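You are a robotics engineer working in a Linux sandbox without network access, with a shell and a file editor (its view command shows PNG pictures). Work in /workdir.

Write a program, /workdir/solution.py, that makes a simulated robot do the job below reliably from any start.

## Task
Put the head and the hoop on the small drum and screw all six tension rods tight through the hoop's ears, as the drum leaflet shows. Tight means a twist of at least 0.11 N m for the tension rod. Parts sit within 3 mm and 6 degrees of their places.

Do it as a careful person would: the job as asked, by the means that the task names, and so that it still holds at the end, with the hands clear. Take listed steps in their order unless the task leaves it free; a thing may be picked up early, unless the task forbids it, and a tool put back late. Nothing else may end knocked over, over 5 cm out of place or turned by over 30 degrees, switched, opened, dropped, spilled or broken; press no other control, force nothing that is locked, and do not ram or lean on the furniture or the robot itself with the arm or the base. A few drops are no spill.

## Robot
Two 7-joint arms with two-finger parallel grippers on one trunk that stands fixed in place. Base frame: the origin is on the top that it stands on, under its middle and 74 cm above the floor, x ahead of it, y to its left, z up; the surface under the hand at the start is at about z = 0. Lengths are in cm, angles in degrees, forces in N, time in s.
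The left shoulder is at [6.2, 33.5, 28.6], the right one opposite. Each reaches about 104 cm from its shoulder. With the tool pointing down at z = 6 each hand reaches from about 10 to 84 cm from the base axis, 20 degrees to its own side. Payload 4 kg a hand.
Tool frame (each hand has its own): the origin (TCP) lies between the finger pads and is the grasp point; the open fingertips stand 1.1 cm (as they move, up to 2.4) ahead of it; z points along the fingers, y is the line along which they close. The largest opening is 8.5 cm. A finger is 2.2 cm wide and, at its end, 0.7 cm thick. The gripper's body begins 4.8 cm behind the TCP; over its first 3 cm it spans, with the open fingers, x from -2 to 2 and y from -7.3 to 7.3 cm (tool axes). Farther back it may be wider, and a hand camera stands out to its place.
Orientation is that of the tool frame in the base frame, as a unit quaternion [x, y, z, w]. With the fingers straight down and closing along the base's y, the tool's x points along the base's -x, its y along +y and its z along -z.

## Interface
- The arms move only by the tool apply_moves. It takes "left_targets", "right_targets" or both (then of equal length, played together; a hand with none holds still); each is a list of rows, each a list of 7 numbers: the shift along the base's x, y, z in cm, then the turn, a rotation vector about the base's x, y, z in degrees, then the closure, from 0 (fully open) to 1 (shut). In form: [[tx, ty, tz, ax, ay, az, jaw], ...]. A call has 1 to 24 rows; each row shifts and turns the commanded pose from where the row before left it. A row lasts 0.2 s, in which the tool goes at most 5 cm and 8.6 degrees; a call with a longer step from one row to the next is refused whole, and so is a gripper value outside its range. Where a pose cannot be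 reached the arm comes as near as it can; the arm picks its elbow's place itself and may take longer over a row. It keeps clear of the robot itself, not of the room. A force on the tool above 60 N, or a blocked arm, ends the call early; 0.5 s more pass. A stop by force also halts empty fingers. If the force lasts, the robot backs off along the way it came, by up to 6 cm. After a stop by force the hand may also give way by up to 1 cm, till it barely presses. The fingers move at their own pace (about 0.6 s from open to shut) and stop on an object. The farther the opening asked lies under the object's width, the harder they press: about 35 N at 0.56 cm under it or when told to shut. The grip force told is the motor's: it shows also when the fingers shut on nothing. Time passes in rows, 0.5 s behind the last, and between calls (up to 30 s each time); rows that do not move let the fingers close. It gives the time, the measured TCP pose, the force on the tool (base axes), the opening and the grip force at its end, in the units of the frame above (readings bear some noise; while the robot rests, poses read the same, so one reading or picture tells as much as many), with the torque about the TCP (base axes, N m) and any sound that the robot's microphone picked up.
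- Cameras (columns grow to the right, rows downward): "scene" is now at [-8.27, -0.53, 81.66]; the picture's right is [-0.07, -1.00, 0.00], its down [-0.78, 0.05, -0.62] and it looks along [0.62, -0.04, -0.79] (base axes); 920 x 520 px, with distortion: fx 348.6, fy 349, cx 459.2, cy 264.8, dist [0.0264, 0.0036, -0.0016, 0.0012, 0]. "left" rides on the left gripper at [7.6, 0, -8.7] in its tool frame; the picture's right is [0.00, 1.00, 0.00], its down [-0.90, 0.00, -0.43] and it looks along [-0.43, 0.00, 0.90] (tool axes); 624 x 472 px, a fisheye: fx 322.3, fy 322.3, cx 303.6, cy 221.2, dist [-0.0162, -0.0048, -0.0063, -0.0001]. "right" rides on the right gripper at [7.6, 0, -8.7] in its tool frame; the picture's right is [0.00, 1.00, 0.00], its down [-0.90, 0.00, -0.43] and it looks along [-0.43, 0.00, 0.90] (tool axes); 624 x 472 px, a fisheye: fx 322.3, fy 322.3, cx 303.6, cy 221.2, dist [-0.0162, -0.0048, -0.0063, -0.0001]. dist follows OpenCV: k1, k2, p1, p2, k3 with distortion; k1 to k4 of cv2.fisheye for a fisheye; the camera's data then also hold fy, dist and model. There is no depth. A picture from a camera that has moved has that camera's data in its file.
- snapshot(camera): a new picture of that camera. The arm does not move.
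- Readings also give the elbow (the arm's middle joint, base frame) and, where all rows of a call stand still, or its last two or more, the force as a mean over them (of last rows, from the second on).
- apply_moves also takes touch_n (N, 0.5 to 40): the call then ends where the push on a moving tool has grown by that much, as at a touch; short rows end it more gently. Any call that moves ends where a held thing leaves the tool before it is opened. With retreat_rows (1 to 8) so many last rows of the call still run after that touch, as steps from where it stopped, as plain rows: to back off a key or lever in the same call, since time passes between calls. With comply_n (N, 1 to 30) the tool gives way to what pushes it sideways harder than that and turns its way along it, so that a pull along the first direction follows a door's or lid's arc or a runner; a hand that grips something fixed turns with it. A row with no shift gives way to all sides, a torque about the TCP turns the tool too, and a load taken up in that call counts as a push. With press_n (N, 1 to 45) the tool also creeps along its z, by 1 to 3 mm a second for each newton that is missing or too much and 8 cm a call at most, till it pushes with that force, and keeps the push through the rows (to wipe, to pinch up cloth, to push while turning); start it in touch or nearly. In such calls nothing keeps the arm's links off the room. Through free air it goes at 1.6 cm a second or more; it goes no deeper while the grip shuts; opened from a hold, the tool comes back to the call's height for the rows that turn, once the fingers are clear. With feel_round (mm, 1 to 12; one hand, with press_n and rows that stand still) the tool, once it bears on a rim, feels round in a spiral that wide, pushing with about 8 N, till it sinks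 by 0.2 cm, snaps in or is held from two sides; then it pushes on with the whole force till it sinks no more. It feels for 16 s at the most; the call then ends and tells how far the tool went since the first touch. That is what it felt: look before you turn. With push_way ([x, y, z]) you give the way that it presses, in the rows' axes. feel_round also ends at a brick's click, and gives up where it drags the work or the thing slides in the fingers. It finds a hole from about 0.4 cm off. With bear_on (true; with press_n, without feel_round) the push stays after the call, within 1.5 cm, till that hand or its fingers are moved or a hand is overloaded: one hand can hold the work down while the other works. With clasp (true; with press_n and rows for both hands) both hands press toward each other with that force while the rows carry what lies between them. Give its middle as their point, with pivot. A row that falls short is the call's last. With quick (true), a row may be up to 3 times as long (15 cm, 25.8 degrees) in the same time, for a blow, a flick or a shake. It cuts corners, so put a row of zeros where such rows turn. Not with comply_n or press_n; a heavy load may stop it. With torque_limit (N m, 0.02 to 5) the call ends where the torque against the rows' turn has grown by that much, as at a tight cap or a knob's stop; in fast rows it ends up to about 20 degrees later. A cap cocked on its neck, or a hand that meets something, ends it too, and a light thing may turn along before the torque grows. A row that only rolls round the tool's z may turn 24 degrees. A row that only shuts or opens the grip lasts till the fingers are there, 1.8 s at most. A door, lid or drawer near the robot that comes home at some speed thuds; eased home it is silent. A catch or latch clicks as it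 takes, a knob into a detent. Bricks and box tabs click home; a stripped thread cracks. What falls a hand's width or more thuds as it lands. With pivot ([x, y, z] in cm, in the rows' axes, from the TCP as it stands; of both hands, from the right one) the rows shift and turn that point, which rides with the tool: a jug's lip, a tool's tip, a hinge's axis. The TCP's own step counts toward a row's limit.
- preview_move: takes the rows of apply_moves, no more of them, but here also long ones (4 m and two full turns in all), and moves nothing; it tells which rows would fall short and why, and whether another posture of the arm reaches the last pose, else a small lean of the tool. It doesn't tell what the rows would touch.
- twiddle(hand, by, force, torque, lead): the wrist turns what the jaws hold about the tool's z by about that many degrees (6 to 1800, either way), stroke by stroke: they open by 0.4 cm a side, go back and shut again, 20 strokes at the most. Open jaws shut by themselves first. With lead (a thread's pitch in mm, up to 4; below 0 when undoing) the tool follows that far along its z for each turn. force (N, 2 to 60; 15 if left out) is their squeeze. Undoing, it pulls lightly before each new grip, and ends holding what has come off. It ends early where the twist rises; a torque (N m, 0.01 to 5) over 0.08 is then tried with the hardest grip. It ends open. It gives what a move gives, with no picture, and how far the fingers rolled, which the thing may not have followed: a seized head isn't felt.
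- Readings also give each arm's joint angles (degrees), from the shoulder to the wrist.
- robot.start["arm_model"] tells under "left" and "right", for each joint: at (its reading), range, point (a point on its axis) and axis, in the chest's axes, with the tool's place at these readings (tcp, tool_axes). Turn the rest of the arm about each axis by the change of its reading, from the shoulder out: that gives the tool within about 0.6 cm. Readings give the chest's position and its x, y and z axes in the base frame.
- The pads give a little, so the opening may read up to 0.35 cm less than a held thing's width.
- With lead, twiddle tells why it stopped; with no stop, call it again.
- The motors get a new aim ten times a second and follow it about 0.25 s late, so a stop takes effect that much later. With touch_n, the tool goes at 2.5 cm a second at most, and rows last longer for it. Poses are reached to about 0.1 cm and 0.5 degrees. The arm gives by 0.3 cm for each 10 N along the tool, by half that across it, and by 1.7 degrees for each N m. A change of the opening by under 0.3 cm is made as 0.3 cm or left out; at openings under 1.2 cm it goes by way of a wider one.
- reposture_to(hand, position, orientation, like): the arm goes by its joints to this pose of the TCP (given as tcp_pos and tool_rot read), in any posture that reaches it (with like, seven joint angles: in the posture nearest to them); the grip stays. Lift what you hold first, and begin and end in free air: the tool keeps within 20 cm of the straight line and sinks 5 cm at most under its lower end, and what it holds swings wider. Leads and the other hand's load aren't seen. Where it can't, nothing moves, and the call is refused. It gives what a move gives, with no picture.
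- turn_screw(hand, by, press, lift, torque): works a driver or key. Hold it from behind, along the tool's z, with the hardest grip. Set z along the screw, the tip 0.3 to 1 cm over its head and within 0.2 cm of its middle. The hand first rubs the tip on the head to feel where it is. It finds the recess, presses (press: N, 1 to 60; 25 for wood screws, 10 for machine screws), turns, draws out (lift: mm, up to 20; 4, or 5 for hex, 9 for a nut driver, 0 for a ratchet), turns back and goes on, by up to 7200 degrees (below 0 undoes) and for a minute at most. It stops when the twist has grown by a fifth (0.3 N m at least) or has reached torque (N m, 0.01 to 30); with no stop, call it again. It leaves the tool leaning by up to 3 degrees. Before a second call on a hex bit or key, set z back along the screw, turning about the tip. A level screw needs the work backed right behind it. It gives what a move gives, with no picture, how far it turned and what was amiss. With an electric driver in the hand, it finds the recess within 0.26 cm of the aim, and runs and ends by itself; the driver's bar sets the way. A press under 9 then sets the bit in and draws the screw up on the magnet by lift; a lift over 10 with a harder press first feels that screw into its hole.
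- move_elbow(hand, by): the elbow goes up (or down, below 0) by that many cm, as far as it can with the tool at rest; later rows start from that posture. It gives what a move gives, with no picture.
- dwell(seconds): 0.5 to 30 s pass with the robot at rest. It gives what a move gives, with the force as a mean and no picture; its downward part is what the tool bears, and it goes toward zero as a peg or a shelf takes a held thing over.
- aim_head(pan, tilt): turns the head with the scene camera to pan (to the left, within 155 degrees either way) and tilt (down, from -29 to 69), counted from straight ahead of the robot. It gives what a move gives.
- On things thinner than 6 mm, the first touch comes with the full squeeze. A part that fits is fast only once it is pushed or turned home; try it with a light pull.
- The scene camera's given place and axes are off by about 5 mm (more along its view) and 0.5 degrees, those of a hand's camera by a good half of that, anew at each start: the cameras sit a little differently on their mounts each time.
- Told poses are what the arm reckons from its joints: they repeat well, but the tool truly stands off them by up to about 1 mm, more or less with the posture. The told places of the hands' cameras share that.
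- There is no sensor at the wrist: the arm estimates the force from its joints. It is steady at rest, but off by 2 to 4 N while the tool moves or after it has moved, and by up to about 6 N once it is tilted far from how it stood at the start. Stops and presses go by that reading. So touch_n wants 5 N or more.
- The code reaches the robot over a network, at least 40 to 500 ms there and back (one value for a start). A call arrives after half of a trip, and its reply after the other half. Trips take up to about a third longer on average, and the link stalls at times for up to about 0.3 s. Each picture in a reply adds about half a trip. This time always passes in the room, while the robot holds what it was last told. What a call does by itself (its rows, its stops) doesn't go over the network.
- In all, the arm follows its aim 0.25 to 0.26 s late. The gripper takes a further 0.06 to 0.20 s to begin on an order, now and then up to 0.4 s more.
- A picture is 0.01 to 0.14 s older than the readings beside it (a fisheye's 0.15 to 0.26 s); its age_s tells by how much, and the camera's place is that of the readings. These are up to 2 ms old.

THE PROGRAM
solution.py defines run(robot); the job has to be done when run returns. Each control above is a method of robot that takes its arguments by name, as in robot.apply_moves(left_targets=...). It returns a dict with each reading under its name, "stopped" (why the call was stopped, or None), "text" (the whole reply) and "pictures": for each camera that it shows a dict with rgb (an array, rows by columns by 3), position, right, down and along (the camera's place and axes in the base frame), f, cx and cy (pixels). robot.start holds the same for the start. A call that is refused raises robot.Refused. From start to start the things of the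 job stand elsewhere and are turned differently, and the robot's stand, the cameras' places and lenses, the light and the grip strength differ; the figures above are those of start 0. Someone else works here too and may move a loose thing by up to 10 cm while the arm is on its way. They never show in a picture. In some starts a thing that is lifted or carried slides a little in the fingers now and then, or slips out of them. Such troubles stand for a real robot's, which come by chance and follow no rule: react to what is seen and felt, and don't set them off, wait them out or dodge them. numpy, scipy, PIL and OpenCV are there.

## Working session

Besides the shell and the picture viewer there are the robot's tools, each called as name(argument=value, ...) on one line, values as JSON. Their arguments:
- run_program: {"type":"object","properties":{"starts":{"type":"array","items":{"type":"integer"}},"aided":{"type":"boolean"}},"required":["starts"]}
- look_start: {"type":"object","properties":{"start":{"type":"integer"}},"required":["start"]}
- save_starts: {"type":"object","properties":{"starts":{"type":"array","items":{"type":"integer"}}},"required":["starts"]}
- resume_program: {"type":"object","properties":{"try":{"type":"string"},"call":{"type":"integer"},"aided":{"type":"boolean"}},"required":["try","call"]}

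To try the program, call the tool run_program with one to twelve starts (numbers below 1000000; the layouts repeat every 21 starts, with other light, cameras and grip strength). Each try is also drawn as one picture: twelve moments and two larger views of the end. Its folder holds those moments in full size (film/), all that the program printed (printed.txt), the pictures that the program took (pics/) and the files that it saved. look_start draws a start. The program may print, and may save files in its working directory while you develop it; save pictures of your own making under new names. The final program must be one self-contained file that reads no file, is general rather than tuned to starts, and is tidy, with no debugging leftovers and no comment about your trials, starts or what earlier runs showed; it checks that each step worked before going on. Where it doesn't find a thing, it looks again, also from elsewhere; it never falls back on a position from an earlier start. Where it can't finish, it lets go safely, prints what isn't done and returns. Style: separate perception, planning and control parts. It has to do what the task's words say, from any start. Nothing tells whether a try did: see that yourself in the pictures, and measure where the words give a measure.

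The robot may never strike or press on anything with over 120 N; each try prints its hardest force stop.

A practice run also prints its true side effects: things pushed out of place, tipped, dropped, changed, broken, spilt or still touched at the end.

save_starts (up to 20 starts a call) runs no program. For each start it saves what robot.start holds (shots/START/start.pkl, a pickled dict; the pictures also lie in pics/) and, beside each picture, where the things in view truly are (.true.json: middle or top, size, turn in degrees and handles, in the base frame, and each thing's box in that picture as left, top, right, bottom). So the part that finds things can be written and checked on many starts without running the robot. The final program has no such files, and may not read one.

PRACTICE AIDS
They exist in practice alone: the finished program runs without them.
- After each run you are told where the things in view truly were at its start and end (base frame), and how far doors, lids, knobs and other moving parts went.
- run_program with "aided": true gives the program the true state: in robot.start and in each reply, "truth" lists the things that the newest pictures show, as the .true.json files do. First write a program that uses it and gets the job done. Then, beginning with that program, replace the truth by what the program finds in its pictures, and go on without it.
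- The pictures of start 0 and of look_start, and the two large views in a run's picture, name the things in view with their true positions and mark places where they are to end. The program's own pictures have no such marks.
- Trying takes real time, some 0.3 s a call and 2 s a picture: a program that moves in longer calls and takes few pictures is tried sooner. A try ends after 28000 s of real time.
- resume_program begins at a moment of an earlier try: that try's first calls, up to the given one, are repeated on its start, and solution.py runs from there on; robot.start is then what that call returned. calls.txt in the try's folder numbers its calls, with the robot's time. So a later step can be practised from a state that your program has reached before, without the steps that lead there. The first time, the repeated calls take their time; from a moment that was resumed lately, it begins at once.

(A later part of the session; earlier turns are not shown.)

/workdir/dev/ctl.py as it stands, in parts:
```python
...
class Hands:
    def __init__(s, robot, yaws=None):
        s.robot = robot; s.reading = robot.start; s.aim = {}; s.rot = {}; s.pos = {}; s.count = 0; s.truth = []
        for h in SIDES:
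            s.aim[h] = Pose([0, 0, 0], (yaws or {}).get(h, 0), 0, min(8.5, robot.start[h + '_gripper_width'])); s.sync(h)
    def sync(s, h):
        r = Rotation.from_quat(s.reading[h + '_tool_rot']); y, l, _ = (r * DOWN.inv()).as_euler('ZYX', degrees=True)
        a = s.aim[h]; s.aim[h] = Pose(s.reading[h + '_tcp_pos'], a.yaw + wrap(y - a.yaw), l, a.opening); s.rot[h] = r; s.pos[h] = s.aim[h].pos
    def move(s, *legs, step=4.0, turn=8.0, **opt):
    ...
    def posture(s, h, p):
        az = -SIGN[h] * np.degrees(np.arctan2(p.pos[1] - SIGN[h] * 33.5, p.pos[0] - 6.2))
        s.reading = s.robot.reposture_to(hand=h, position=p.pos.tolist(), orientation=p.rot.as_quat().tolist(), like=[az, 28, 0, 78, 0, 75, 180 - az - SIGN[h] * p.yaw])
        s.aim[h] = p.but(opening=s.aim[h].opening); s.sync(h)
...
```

View /workdir/dev/v.png

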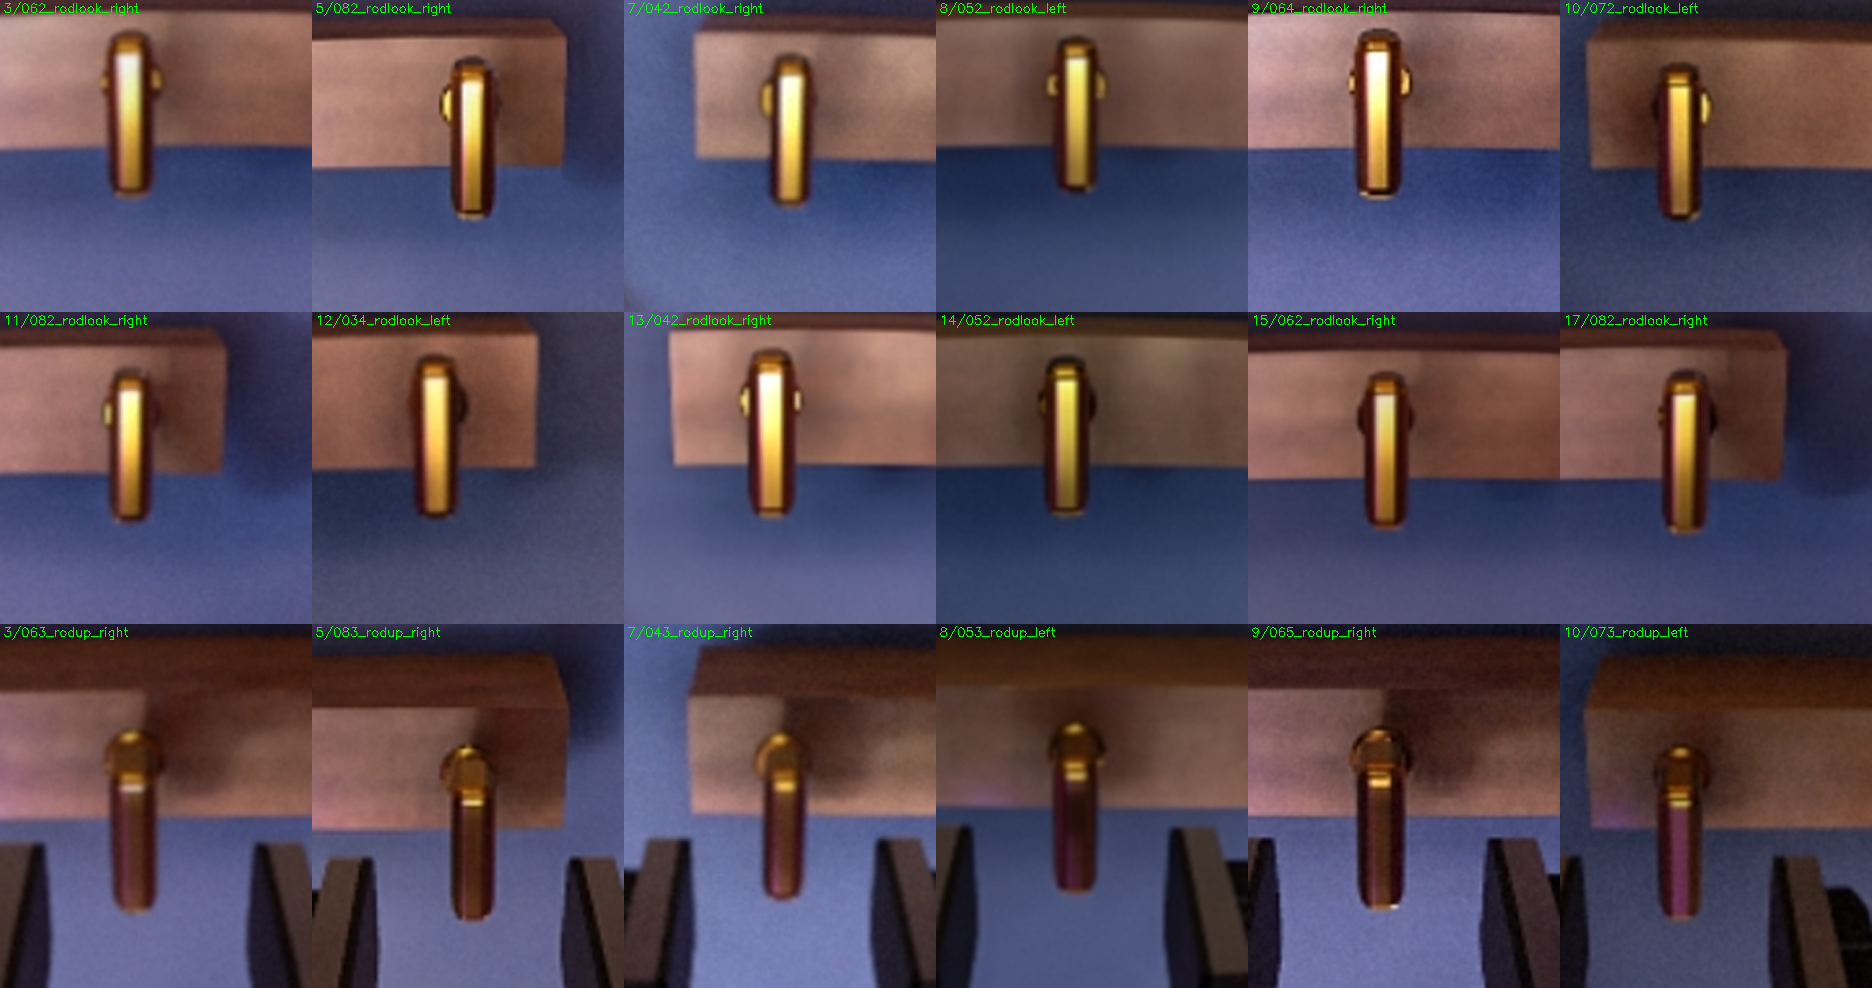

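```bash
cd /workdir; mkdir -p src; cat > src/p0_head.py <<'EOF'
"""Assembles a small drum: head, hoop and six tension rods screwed tight.

Lengths are in cm and angles in degrees, in the robot's base frame. The file has
three parts: perception (edge models of the parts fitted to the hand cameras'
pictures), planning (where the hands go) and control (the moves and the job).
"""
import cv2
import numpy as np
from scipy.spatial.transform import Rotation

SIDES = ("left", "right")
SIGN = {"left": 1.0, "right": -1.0}
UP = np.array([0.0, 0.0, 1.0])

# Sizes of the parts and the heights at which they rest.
FELT_Z = 1.0
RIM_Z = 9.5                 # top of the shell
LUG_RADIUS = 9.3            # circle of the lugs and of the hoop's ears
LUG_TOP_Z = 7.2
LUG_MOUTH_Z = 6.9           # where a rod's tip meets the thread
HEAD_RADIUS = 8.25
HEAD_HEIGHT = 1.4
HEAD_STAND_Z = 5.2          # top of the head on its stand
HEAD_SEATED_Z = 9.7
HOOP_WALL_RADIUS = 8.0
HOOP_HEIGHT = 2.1
HOOP_SEATED_Z = 11.1
EAR_DEPTH = 1.6             # from the hoop's top down to the top of an ear
ROD_LENGTH = 6.5
ROD_RACK_Z = 1.4            # tip of a rod that stands in its rack
THREAD_TURN = 6 * 360.0     # from the lug's mouth to the seat


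def unit(angle):
    """The level unit vector at this angle from the x axis."""
    return np.array([np.cos(np.radians(angle)), np.sin(np.radians(angle)), 0.0])


def bearing(vector):
    return float(np.degrees(np.arctan2(vector[1], vector[0])))


def wrap(angle, period=360.0):
    return (angle + period / 2) % period - period / 2


def level(vector):
    return np.array([vector[0], vector[1], 0.0])


def gap(a, b):
    """The level distance between two points."""
    return float(np.hypot(a[0] - b[0], a[1] - b[1]))


EOF
cat > src/p1_see.py <<'EOF'
# ---------------------------------------------------------------- perception

class View:
    """A picture of a hand's fisheye camera, with the pose of that hand."""

    def __init__(self, picture, reading, side, mount):
        self.side = side
        self.mount = mount      # the camera's mounting error; calibration refines it in place
        self.rgb = cv2.GaussianBlur(np.asarray(picture["rgb"], np.float32), (0, 0), 0.6)
        self.told_place = np.array(picture["position"], float)
        self.told_axes = np.array([picture["right"], picture["down"], picture["along"]], float)
        self.focal = np.array([picture["f"], picture.get("fy", picture["f"])], float)
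        self.middle = np.array([picture["cx"], picture["cy"]], float)
        self.dist = np.array(picture["dist"], float)
        self.tcp = np.array(reading[side + "_tcp_pos"], float)
        self.tool = Rotation.from_quat(reading[side + "_tool_rot"])
        self.clear = self._clear_pixels(reading[side + "_gripper_width"])
        self.grain = self._grain()

    @property
    def place(self):
        return self.told_place + self.mount[:3] @ self.told_axes

    def _axes(self, mount):
        return Rotation.from_rotvec(mount[3:], degrees=True).as_matrix() @ self.told_axes

    def project(self, points, mount=None):
        mount = self.mount if mount is None else mount
        local = (points - self.told_place - mount[:3] @ self.told_axes) @ self._axes(mount).T
        radius = np.hypot(local[..., 0], local[..., 1]) + 1e-9
        theta = np.minimum(np.arctan2(radius, local[..., 2]), 1.4)
        bent = theta * np.polyval([*self.dist[3::-1], 1.0], theta * theta)
        return self.middle + self.focal * local[..., :2] * (bent / radius)[..., None]

    def on_level(self, pixels, z):
        """Where the rays through these pixels meet the level z."""
        flat = (np.asarray(pixels, float) - self.middle) / self.focal
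        bent = np.linalg.norm(flat, axis=-1, keepdims=True) + 1e-9
        theta = bent
        for _ in range(6):
            theta = bent / np.polyval([*self.dist[3::-1], 1.0], np.minimum(theta, 1.4) ** 2)
        rays = np.concatenate([np.sin(theta) * flat / bent, np.cos(theta)], -1) @ self._axes(self.mount)
        return self.place + rays * (z - self.place[2]) / np.minimum(rays[..., 2:], -0.05)

    @staticmethod
    def sample(image, pixels):
        grid = np.asarray(pixels, np.float32).reshape(-1, pixels.shape[-2], 2)
        values = cv2.remap(image, grid, None, cv2.INTER_LINEAR)
        return values.reshape(pixels.shape[:-1] + image.shape[2:])

    def sees(self, pixels):
        return self.sample(self.clear, pixels) > 0.99

    def _clear_pixels(self, opening):
        """1 where neither the gripper nor the edge of the lens is in the way."""
        rows, columns = self.rgb.shape[:2]
        clear = np.zeros((rows, columns), np.float32)
        cv2.circle(clear, tuple(int(c) for c in self.middle), int(self.focal[0]), 1.0, -1)
        clear[:3] = clear[-3:] = clear[:, :3] = clear[:, -3:] = 0
        half = opening / 2
        tip = 2.6 - 0.018 * opening ** 2
        finger = np.array([[1.25, half - 0.15, tip], [1.25, half + 1.2, tip], [1.3, half + 2.2, tip - 2.4],
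                           [1.6, half + 2.4, tip - 4.2], [2.1, 7.6, -4.0], [2.1, 7.6, -8.0], [2.1, 0, -8.0],
                           [2.1, 0, -4.0], [-1.2, half - 0.4, tip - 3.0], [-1.2, half - 0.15, tip]])
        for mirror in (1, -1):
            outline = self.project(self.tcp + self.tool.apply(finger * [1, mirror, 1]))
            cv2.fillPoly(clear, [np.round(outline).astype(np.int32)], 0.0)
        return clear

    def _grain(self):
        """Edge direction at each pixel as a doubled-angle vector, of length near 1 at clear edges."""
        tone = np.sqrt(self.rgb + 12.0)
        gx = cv2.Sobel(tone, cv2.CV_32F, 1, 0, scale=0.125)
        gy = cv2.Sobel(tone, cv2.CV_32F, 0, 1, scale=0.125)
        xx, yy, xy = (gx * gx).sum(-1), (gy * gy).sum(-1), (gx * gy).sum(-1)
        scale = (xx + yy + 0.35 ** 2) ** -0.85 * self.clear
        return np.dstack([(xx - yy) * scale, 2 * xy * scale])

    def edge_offsets(self, pixels, normals, reach):
        """Distance along each normal to the likeliest edge in the picture, and that edge's contrast."""
        steps = np.arange(-reach * 2.5 - 1, reach * 2.5 + 1.01, 0.5)
        line = pixels[:, None] + steps[None, :, None] * normals[:, None]
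        along = normals[:, None, ::-1] * [1, -1]
        profile = sum(self.sample(self.rgb, line + k * along) for k in (-0.8, 0, 0.8)) / 3
        slope = np.linalg.norm(profile[:, 2:] - profile[:, :-2], axis=-1)
        before, here, after = slope[:, :-2], slope[:, 1:-1], slope[:, 2:]
        places = steps[2:-2]
        merit = np.sqrt(here) * np.exp(-0.5 * (places / reach) ** 2) * (here >= before) * (here >= after)
        best = (np.arange(len(pixels)), merit.argmax(1))
        bend = np.minimum(before[best] + after[best] - 2 * here[best], -1e-6)
        offsets = places[best[1]] + 0.25 * np.clip((before[best] - after[best]) / bend, -1, 1)
        return offsets, here[best] * (merit[best] > 0)


class Shape:
    """A part's edges in its own frame, and the upright tubes with which it hides other edges."""

    def __init__(self):
        self.points, self.tangents, self.tags = np.zeros((0, 3)), np.zeros((0, 3)), np.zeros(0, object)
        self.tubes, self.lumps = [], []

    def circle(self, tag, radius, z, centre=(0, 0, 0)):
        count = int(max(18, radius * 16))
        spokes = np.array([unit(a) for a in np.arange(count) * 360 / count])
        self.points = np.vstack([self.points, centre + radius * spokes + z * UP])
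        self.tangents = np.vstack([self.tangents, np.cross(UP, spokes)])
        self.tags = np.append(self.tags, [tag] * count)

    def tube(self, inner, outer, bottom, top, centre=(0, 0, 0)):
        self.tubes.append((centre[0], centre[1], inner, outer, bottom, top))

    def lump(self, tag, corners):
        """A convex piece whose outline is an edge; it hides the lumps that are added after it."""
        self.lumps.append((tag, np.array(corners, float)))

    def hides(self, points, eye):
        hidden = np.zeros(len(points), bool)
        ray = eye - points
        rise = np.where(np.abs(ray[:, 2]) < 1e-6, 1e-6, ray[:, 2])
        for x, y, inner, outer, bottom, top in self.tubes:
            ends = np.clip((np.array([[bottom + 0.02], [top - 0.02]]) - points[:, 2]) / rise, 0, 1)
            a, b = points[:, :2] - (x, y) + ends[..., None] * ray[:, :2]
            span = b - a
            share = np.clip(-(a * span).sum(1) / ((span * span).sum(1) + 1e-9), 0, 1)
            nearest = np.linalg.norm(a + share[:, None] * span, axis=1)
            farthest = np.maximum(np.linalg.norm(a, axis=1), np.linalg.norm(b, axis=1))
            hidden |= (ends[0] != ends[1]) & (nearest < outer - 0.005) & (farthest > inner + 0.005)
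        return hidden


def cylinder(radius, bottom, top, centre=(0, 0, 0)):
    return [centre + radius * unit(a) + z * UP for a in range(0, 360, 15) for z in (bottom, top)]


def shell_shape():
    """Origin at the middle of the rim; lugs at 0, 60, ... degrees."""
    shape, foot, lug_top = Shape(), FELT_Z - RIM_Z, LUG_TOP_Z - RIM_Z
    shape.circle("rim", D['s_ro'], D['s_zo'])
    shape.circle("rim_in", D['s_ri'], D['s_zi'])
    shape.circle("floor", D['s_rf'], D['s_zf'])
    shape.circle("foot", D['s_rb'], D['s_zb'])
    shape.tube(D['s_ri'], D['s_ro'], foot, 0)
    for angle in range(0, 360, 60):
        centre = D['l_R'] * unit(angle)
        shape.circle("lug", D['l_ro'], D['l_z'], centre)
        shape.circle("bore", D['l_ri'], D['l_zi'], centre)
        shape.lump("tube", cylinder(D['l_rt'], D['l_zb'], D['l_z'], centre))
        shape.tube(0, D['l_ro'], D['l_zb'], min(D['l_z'], D['l_zi']), centre)
    return shape


def head_shape():
    """Origin at the middle of the spot."""
    shape = Shape()
    shape.circle("spot", D['h_rs'], 0)
    shape.circle("ring", D['h_rr'], D['h_zr'])
    shape.tube(0, 7.7, -0.7, 0)
    shape.tube(0, D['h_rr'], -HEAD_HEIGHT, D['h_zr'])
    return shape


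def hoop_shape():
    """Origin at the middle of the top; ears at 0, 60, ... degrees."""
    shape = Shape()
    shape.circle("top", D['o_ro'], D['o_zo'])
    shape.circle("top_in", D['o_ri'], D['o_zi'])
    shape.circle("flange", D['o_rf'], D['o_zf'])
    shape.circle("low_in", D['o_rl'], D['o_zl'])
    shape.tube(D['o_ri'], D['o_ro'], -0.25, min(D['o_zo'], D['o_zi']))
    shape.tube(D['o_rl'], 8.1, D['o_zl'], -0.25)
    shape.tube(8.1, D['o_rf'], -HOOP_HEIGHT, D['o_zf'])
    for angle in range(0, 360, 60):
        centre = D['e_R'] * unit(angle)
        shape.circle("ear", D['e_ro'], D['e_z'], centre)
        shape.circle("eye", D['e_ri'], D['e_zi'], centre)
        shape.tube(D['e_ri'], D['e_ro'], D['e_z'] - 0.3, min(D['e_z'], D['e_zi']), centre)
    keep = (shape.tags != "ear") | (np.linalg.norm(shape.points[:, :2], axis=1) > 9.0)
    shape.points, shape.tangents, shape.tags = shape.points[keep], shape.tangents[keep], shape.tags[keep]
    return shape


def rod_shape():
    """Origin at the tip; the wing lies along x."""
    shape, rounding = Shape(), D['r_rd']
    ball = [rounding * (np.cos(np.radians(b)) * unit(a) + np.sin(np.radians(b)) * UP)
            for a in range(0, 360, 45) for b in (-90, -45, 0, 45, 90)]
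    box = [(x * (D['r_wx'] - rounding), y * (D['r_wy'] - rounding), z)
           for x in (-1, 1) for y in (-1, 1) for z in (D['r_w0'] + rounding, D['r_w1'] - rounding)]
    shape.lump("wing", [np.add(corner, spoke) for corner in box for spoke in ball])
    shape.lump("neck", cylinder(0.35, 3.2, 5.1))
    shape.lump("collar", cylinder(D['r_rc'], D['r_c0'], D['r_c1']))
    shape.lump("shank", cylinder(D['r_rs'], D['r_s0'], 3.0))
    shape.tube(0, 0.7, 3.0, ROD_LENGTH - 1.5)
    return shape


class Part:
    """A shape at a pose: x, y, z, then a turn about z and leans about x and y, after its rest attitude."""

    def __init__(self, shape, place, yaw=0.0, rest=None):
        self.shape = shape
        self.pose = np.array([*place, yaw, 0.0, 0.0], float)
        self.rest = np.eye(3) if rest is None else rest
        self.match = {}         # tag: (edge points expected, edge points found) in the last fit

    @property
    def place(self):
        return self.pose[:3].copy()

    @property
    def yaw(self):
        return float(self.pose[3])

    @property
    def lean(self):
        return float(np.hypot(*self.pose[4:]))

    def copy(self):
        twin = Part(self.shape, self.place, rest=self.rest)
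        twin.pose, twin.match = self.pose.copy(), dict(self.match)
        return twin

    def axes(self, pose=None):
        pose = self.pose if pose is None else pose
        return Rotation.from_euler("zxy", pose[3:], degrees=True).as_matrix() @ self.rest

    def to_base(self, points, pose=None):
        pose = self.pose if pose is None else pose
        return points @ self.axes(pose).T + pose[:3]

    def to_own(self, points):
        return (points - self.pose[:3]) @ self.axes()

    def found(self, *tags):
        """The share of the expected edge points, of these tags or of all, that the last fit found."""
        counts = [self.match.get(tag, (0, 0)) for tag in tags or self.match]
        return sum(c[1] for c in counts) / max(sum(c[0] for c in counts), 8)

    def outlines(self, view):
        """Each lump's outline as a ring of its corners, in the part's frame and in the picture."""
        for tag, corners in self.shape.lumps:
            pixels = view.project(self.to_base(corners)).astype(np.float32)
            ring = cv2.convexHull(pixels, returnPoints=False)[:, 0]
            yield tag, corners[ring], pixels[ring]

    def edges(self, view, scene=()):
        """The edge points that this view shows, in the part's frame, with their tangents and tags."""
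        shape = self.shape
        points, tangents, tags = [shape.points], [shape.tangents], [shape.tags]
        cover = np.zeros(view.clear.shape, np.float32)
        for other in scene:
            if other is not self and other.shape is ROD:
                for _, _, pixels in other.outlines(view):
                    cv2.fillConvexPoly(cover, np.round(pixels).astype(np.int32), 1.0)
                cover = cv2.dilate(cover, np.ones((3, 3)))
        others = cover.copy()
        for tag, corners, pixels in self.outlines(view):
            closed = np.vstack([corners, corners[:1]])
            walk = np.append(0, np.cumsum(np.linalg.norm(np.roll(pixels, -1, 0) - pixels, axis=1)))
            marks = np.arange(0, walk[-1], 2.0 if shape is ROD else 3.0)
            here, there = (np.stack([np.interp(marks + d, walk, c, period=walk[-1]) for c in closed.T], 1)
                           for d in (0, 0.7))
            free = view.sample(cover, view.project(self.to_base(here))) < 0.01
            points.append(here[free])
            tangents.append((there - here)[free])
            tags.append(np.full(free.sum(), tag, object))
            cv2.fillConvexPoly(cover, np.round(pixels).astype(np.int32), 1.0)
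        points, tangents, tags = np.vstack(points), np.vstack(tangents), np.concatenate(tags)
        in_base = self.to_base(points)
        pixels = view.project(in_base)
        shown = view.sees(pixels) & (view.sample(others, pixels) < 0.01) & (in_base[:, 2] > FELT_Z - 0.3)
        for other in {self, *scene}:
            if other.shape is not ROD:
                shown &= ~other.shape.hides(other.to_own(in_base), other.to_own(view.place))
        tangents = tangents / (np.linalg.norm(tangents, axis=1, keepdims=True) + 1e-9)
        return points[shown], tangents[shown], tags[shown]


def trace(view, points, tangents):
    """Pixels of edge points given in the base frame, and the edges' normals in the picture."""
    pixels = view.project(points)
    along = view.project(points + 0.02 * tangents) - pixels
    along /= np.linalg.norm(along, axis=-1, keepdims=True) + 1e-12
    return pixels, along[..., ::-1] * [1, -1]


def agreement(view, points, tangents):
    """For each edge point, how well the picture shows an edge of the right direction there."""
    pixels, normals = trace(view, points, tangents)
    grain = view.sample(view.grain, pixels)
    nx, ny = normals[..., 0], normals[..., 1]
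    return grain[..., 0] * (nx * nx - ny * ny) + grain[..., 1] * 2 * nx * ny


def search(views, part, changes, scene=(), tags=None):
    """Moves the part by the one of these pose changes that suits the pictures best; gives its score."""
    changes = np.array(changes, float)
    poses = part.pose + changes
    axes = Rotation.from_euler("zxy", poses[:, 3:], degrees=True).as_matrix() @ part.rest
    total, count = np.zeros(len(poses)), 0
    for view in views:
        points, tangents, names = part.edges(view, scene)
        chosen = np.flatnonzero(np.isin(names, tags or names))
        chosen = chosen[::1 + len(chosen) // 200]
        if len(chosen):
            turned = axes.transpose(0, 2, 1)
            total += agreement(view, points[chosen] @ turned + poses[:, None, :3], tangents[chosen] @ turned).sum(1)
            count += len(chosen)
    part.pose = poses[total.argmax()] if count else part.pose
    return total.max() / max(count, 20)


def grid(x=0.0, y=0.0, z=0.0, yaw=0.0, step=0.1, turn=1.0):
    """Pose changes on a grid with these half widths."""
    def line(half, pitch):
        return np.arange(-round(half / pitch), round(half / pitch) + 1) * pitch
    mesh = np.meshgrid(line(x, step), line(y, step), line(z, step), line(yaw, turn), 0.0, 0.0)
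    return np.stack([m.ravel() for m in mesh], 1)


def refine(views, freedom, scene=(), mount_freedom=None):
    """Fits the parts' edges to those in the pictures.

    freedom gives for each part how far each number of its pose may be off (0 holds it);
    with mount_freedom the cameras' mounting errors are fitted as well.
    """
    scene = [*freedom, *(part for part in scene if part not in freedom)]
    blocks = [(part.pose, np.array(spread, float), part.pose.copy()) for part, spread in freedom.items()]
    mounts = {view.side: view.mount for view in views} if mount_freedom is not None else {}
    blocks += [(mount, np.array(mount_freedom, float), np.zeros(6)) for mount in mounts.values()]
    spread = np.concatenate([block[1] for block in blocks])
    nudges = np.diag([0.01, 0.01, 0.01, 0.05, 0.05, 0.05])
    for stage, reach in enumerate((2.5, 2.0, 1.5, 1.2, 1.0, 1.0, 1.0)):
        if stage in (0, 3):
            seen = [(view, index, part, *part.edges(view, scene))
                    for view in views for index, part in enumerate(freedom)]
        drift = np.concatenate([now - first for now, _, first in blocks]) / np.maximum(spread, 1e-9)
        normal, pull = np.eye(len(spread)), -drift * (spread > 0)
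        for part in freedom:
            part.match = {}
        for view, index, part, points, tangents, tags in seen:
            if not len(points):
                continue
            in_base = part.to_base(points)
            pixels, normals = trace(view, in_base, tangents @ part.axes().T)
            offsets, contrast = view.edge_offsets(pixels, normals, reach)
            slopes = np.zeros((len(points), len(spread)))
            for k in np.flatnonzero(blocks[index][1]):
                moved = view.project(part.to_base(points, part.pose + nudges[k]))
                slopes[:, 6 * index + k] = ((moved - pixels) * normals).sum(1) / nudges[k, k]
            if mounts:
                first = 6 * (len(freedom) + list(mounts).index(view.side))
                for k in range(6):
                    moved = view.project(in_base, view.mount + nudges[k])
                    slopes[:, first + k] = ((moved - pixels) * normals).sum(1) / nudges[k, k]
            slopes *= spread
            weights = np.clip(contrast / 25, 0, 1) / (1 + (offsets / (0.6 * reach)) ** 2) ** 2
            normal += slopes.T @ (slopes * weights[:, None])
            pull += slopes.T @ (offsets * weights)
            hit = (np.abs(offsets) < 0.9) & (contrast > 8)
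            for tag in set(tags):
                expected, found = part.match.get(tag, (0, 0))
                part.match[tag] = (expected + int((tags == tag).sum()), found + int(hit[tags == tag].sum()))
        change = (np.linalg.solve(normal, pull) * spread).reshape(-1, 6)
        for (now, _, _), step in zip(blocks, change):
            now += step


EOF
cat > dev/dims.py <<'EOF'
D=dict(s_ro=7.5,s_zo=0,s_ri=6.9,s_zi=0,s_rf=6.9,s_zf=-8.5,s_rb=7.7,s_zb=-8.5,l_R=9.3,l_ro=0.68,l_z=-2.3,l_ri=0.27,l_zi=-2.3,l_rt=0.7,l_zb=-5.5,
 h_rs=2.3,h_rr=8.25,h_zr=-0.8,
 o_ro=8.35,o_zo=0,o_ri=7.85,o_zi=0,o_rf=8.7,o_zf=-1.4,o_rl=7.85,o_zl=-1.4,e_R=9.3,e_ro=0.9,e_z=-1.7,e_ri=0.35,e_zi=-1.7,
 r_rd=0.25,r_wx=1.4,r_wy=0.4,r_w0=5.1,r_w1=6.5,r_rc=0.6,r_c0=3.0,r_c1=3.2,r_rs=0.25,r_s0=0.0)
EOF
cat > dev/lab.py <<'EOF'
import pickle,glob,os,sys,json,time
exec(open('/workdir/src/p0_head.py').read()); exec(open('/workdir/dev/dims.py').read()); exec(open('/workdir/src/p1_see.py').read())
if os.path.exists('/workdir/src/p2_find.py'): exec(open('/workdir/src/p2_find.py').read())
def rebuild():
    global SHELL,HEAD,HOOP,ROD
    SHELL,HEAD,HOOP,ROD=shell_shape(),head_shape(),hoop_shape(),rod_shape()
rebuild()
np.set_printoptions(precision=2,suppress=True,linewidth=200)
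def load(f,mounts=None):
    d=pickle.load(open(f,'rb')); v=View(d,d['reply'],d['cam'],np.zeros(6) if mounts is None else mounts[d['cam']]); v.truth=d['truth']; v.name=f; v.raw=d['rgb']; v.reply=d['reply']; return v
def files(run,pat): return sorted(glob.glob(f'{run}/*_{pat}.pkl'))
def tparts(v):
    out={'rods':[]}
    for t in v.truth:
        c=np.array(t['centre'],float); n=t['name']
        if 'shell' in n: out['shell']=Part(SHELL,[c[0],c[1],9.5],wrap(t['yaw'],60))
        elif 'head' in n: out['head']=Part(HEAD,c+[0,0,0.7])
        elif 'hoop' in n: out['hoop']=Part(HOOP,c+[0,0,1.0],wrap(t['yaw'],60))
        elif 'rod' in n: out['rods'].append(Part(ROD,c-[0,0,3.3],t['yaw']))
    return out
def draw(v,parts,box=None,sc=3,scene=None):
    x0,y0,x1,y1=box or (0,0,624,472)
    im=cv2.resize(v.raw[y0:y1,x0:x1,::-1],None,fx=sc,fy=sc,interpolation=cv2.INTER_CUBIC)
    cl=cv2.resize(v.clear[y0:y1,x0:x1],None,fx=sc,fy=sc); im[(cl>0.3)&(cl<0.7)]=(255,255,0)
    for p in parts:
        P,T,tags=p.edges(v,scene or parts)
        if not len(P): continue
        px,n=trace(v,p.to_base(P),T@p.axes().T); off,c=v.edge_offsets(px,n,1.0)
        for u,o,k in zip(px,off,c):
            q=((u-[x0,y0]+0.5)*sc-0.5); cv2.circle(im,(int(round(q[0]*4)),int(round(q[1]*4))),4,(0,200,0) if abs(o)<0.9 and k>8 else (0,0,255),-1,cv2.LINE_AA,2)
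    cv2.putText(im,v.name.split('start')[-1][:-4],(3,12),0,0.45,(0,255,255),1)
    return im
def sheet(ims,cols,f='/workdir/dev/v.png'):
    ims=list(ims)
    while len(ims)%cols: ims.append(np.zeros_like(ims[0]))
    cv2.imwrite(f,np.vstack([np.hstack(ims[i:i+cols]) for i in range(0,len(ims),cols)]))
RUNS=sorted(glob.glob('/workdir/runs/014_*'))
MF=[0.2,0.2,0.25,0.3,0.3,0.3]
def calib(run):
    m={h:np.zeros(6) for h in SIDES}; vs=[load(f,m) for f in files(run,'cal_*')]; sh=tparts(vs[0])['shell']
    for h in SIDES:
        for v in vs:
            pass
    refine(vs,{sh:[.5,.5,0,2,0,0]},mount_freedom=MF); refine(vs,{sh:[.5,.5,0,2,0,0]},mount_freedom=MF); refine(vs,{sh:[.5,.5,0,2,0,0]},mount_freedom=MF)
    return m,vs,sh
EOF
cat > dev/t1.py <<'EOF'
exec(open('/workdir/dev/lab.py').read())
t=time.time()
m,vs,sh=calib(RUNS[0]); print(time.time()-t,m,sh.pose,sh.match)
sheet([draw(v,[sh],(150,0,470,280),2) for v in vs],3)
EOF
python dev/t1.py
```

```text
Traceback (most recent call last):
  File "/workdir/dev/t1.py", line 3, in <module>
    m,vs,sh=calib(RUNS[0]); print(time.time()-t,m,sh.pose,sh.match)
            ~~~~~^^^^^^^^^
  File "<string>", line 40, in calib
  File "<string>", line 10, in load
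  File "<string>", line 15, in __init__
KeyError: 'left_tcp_pos'
```

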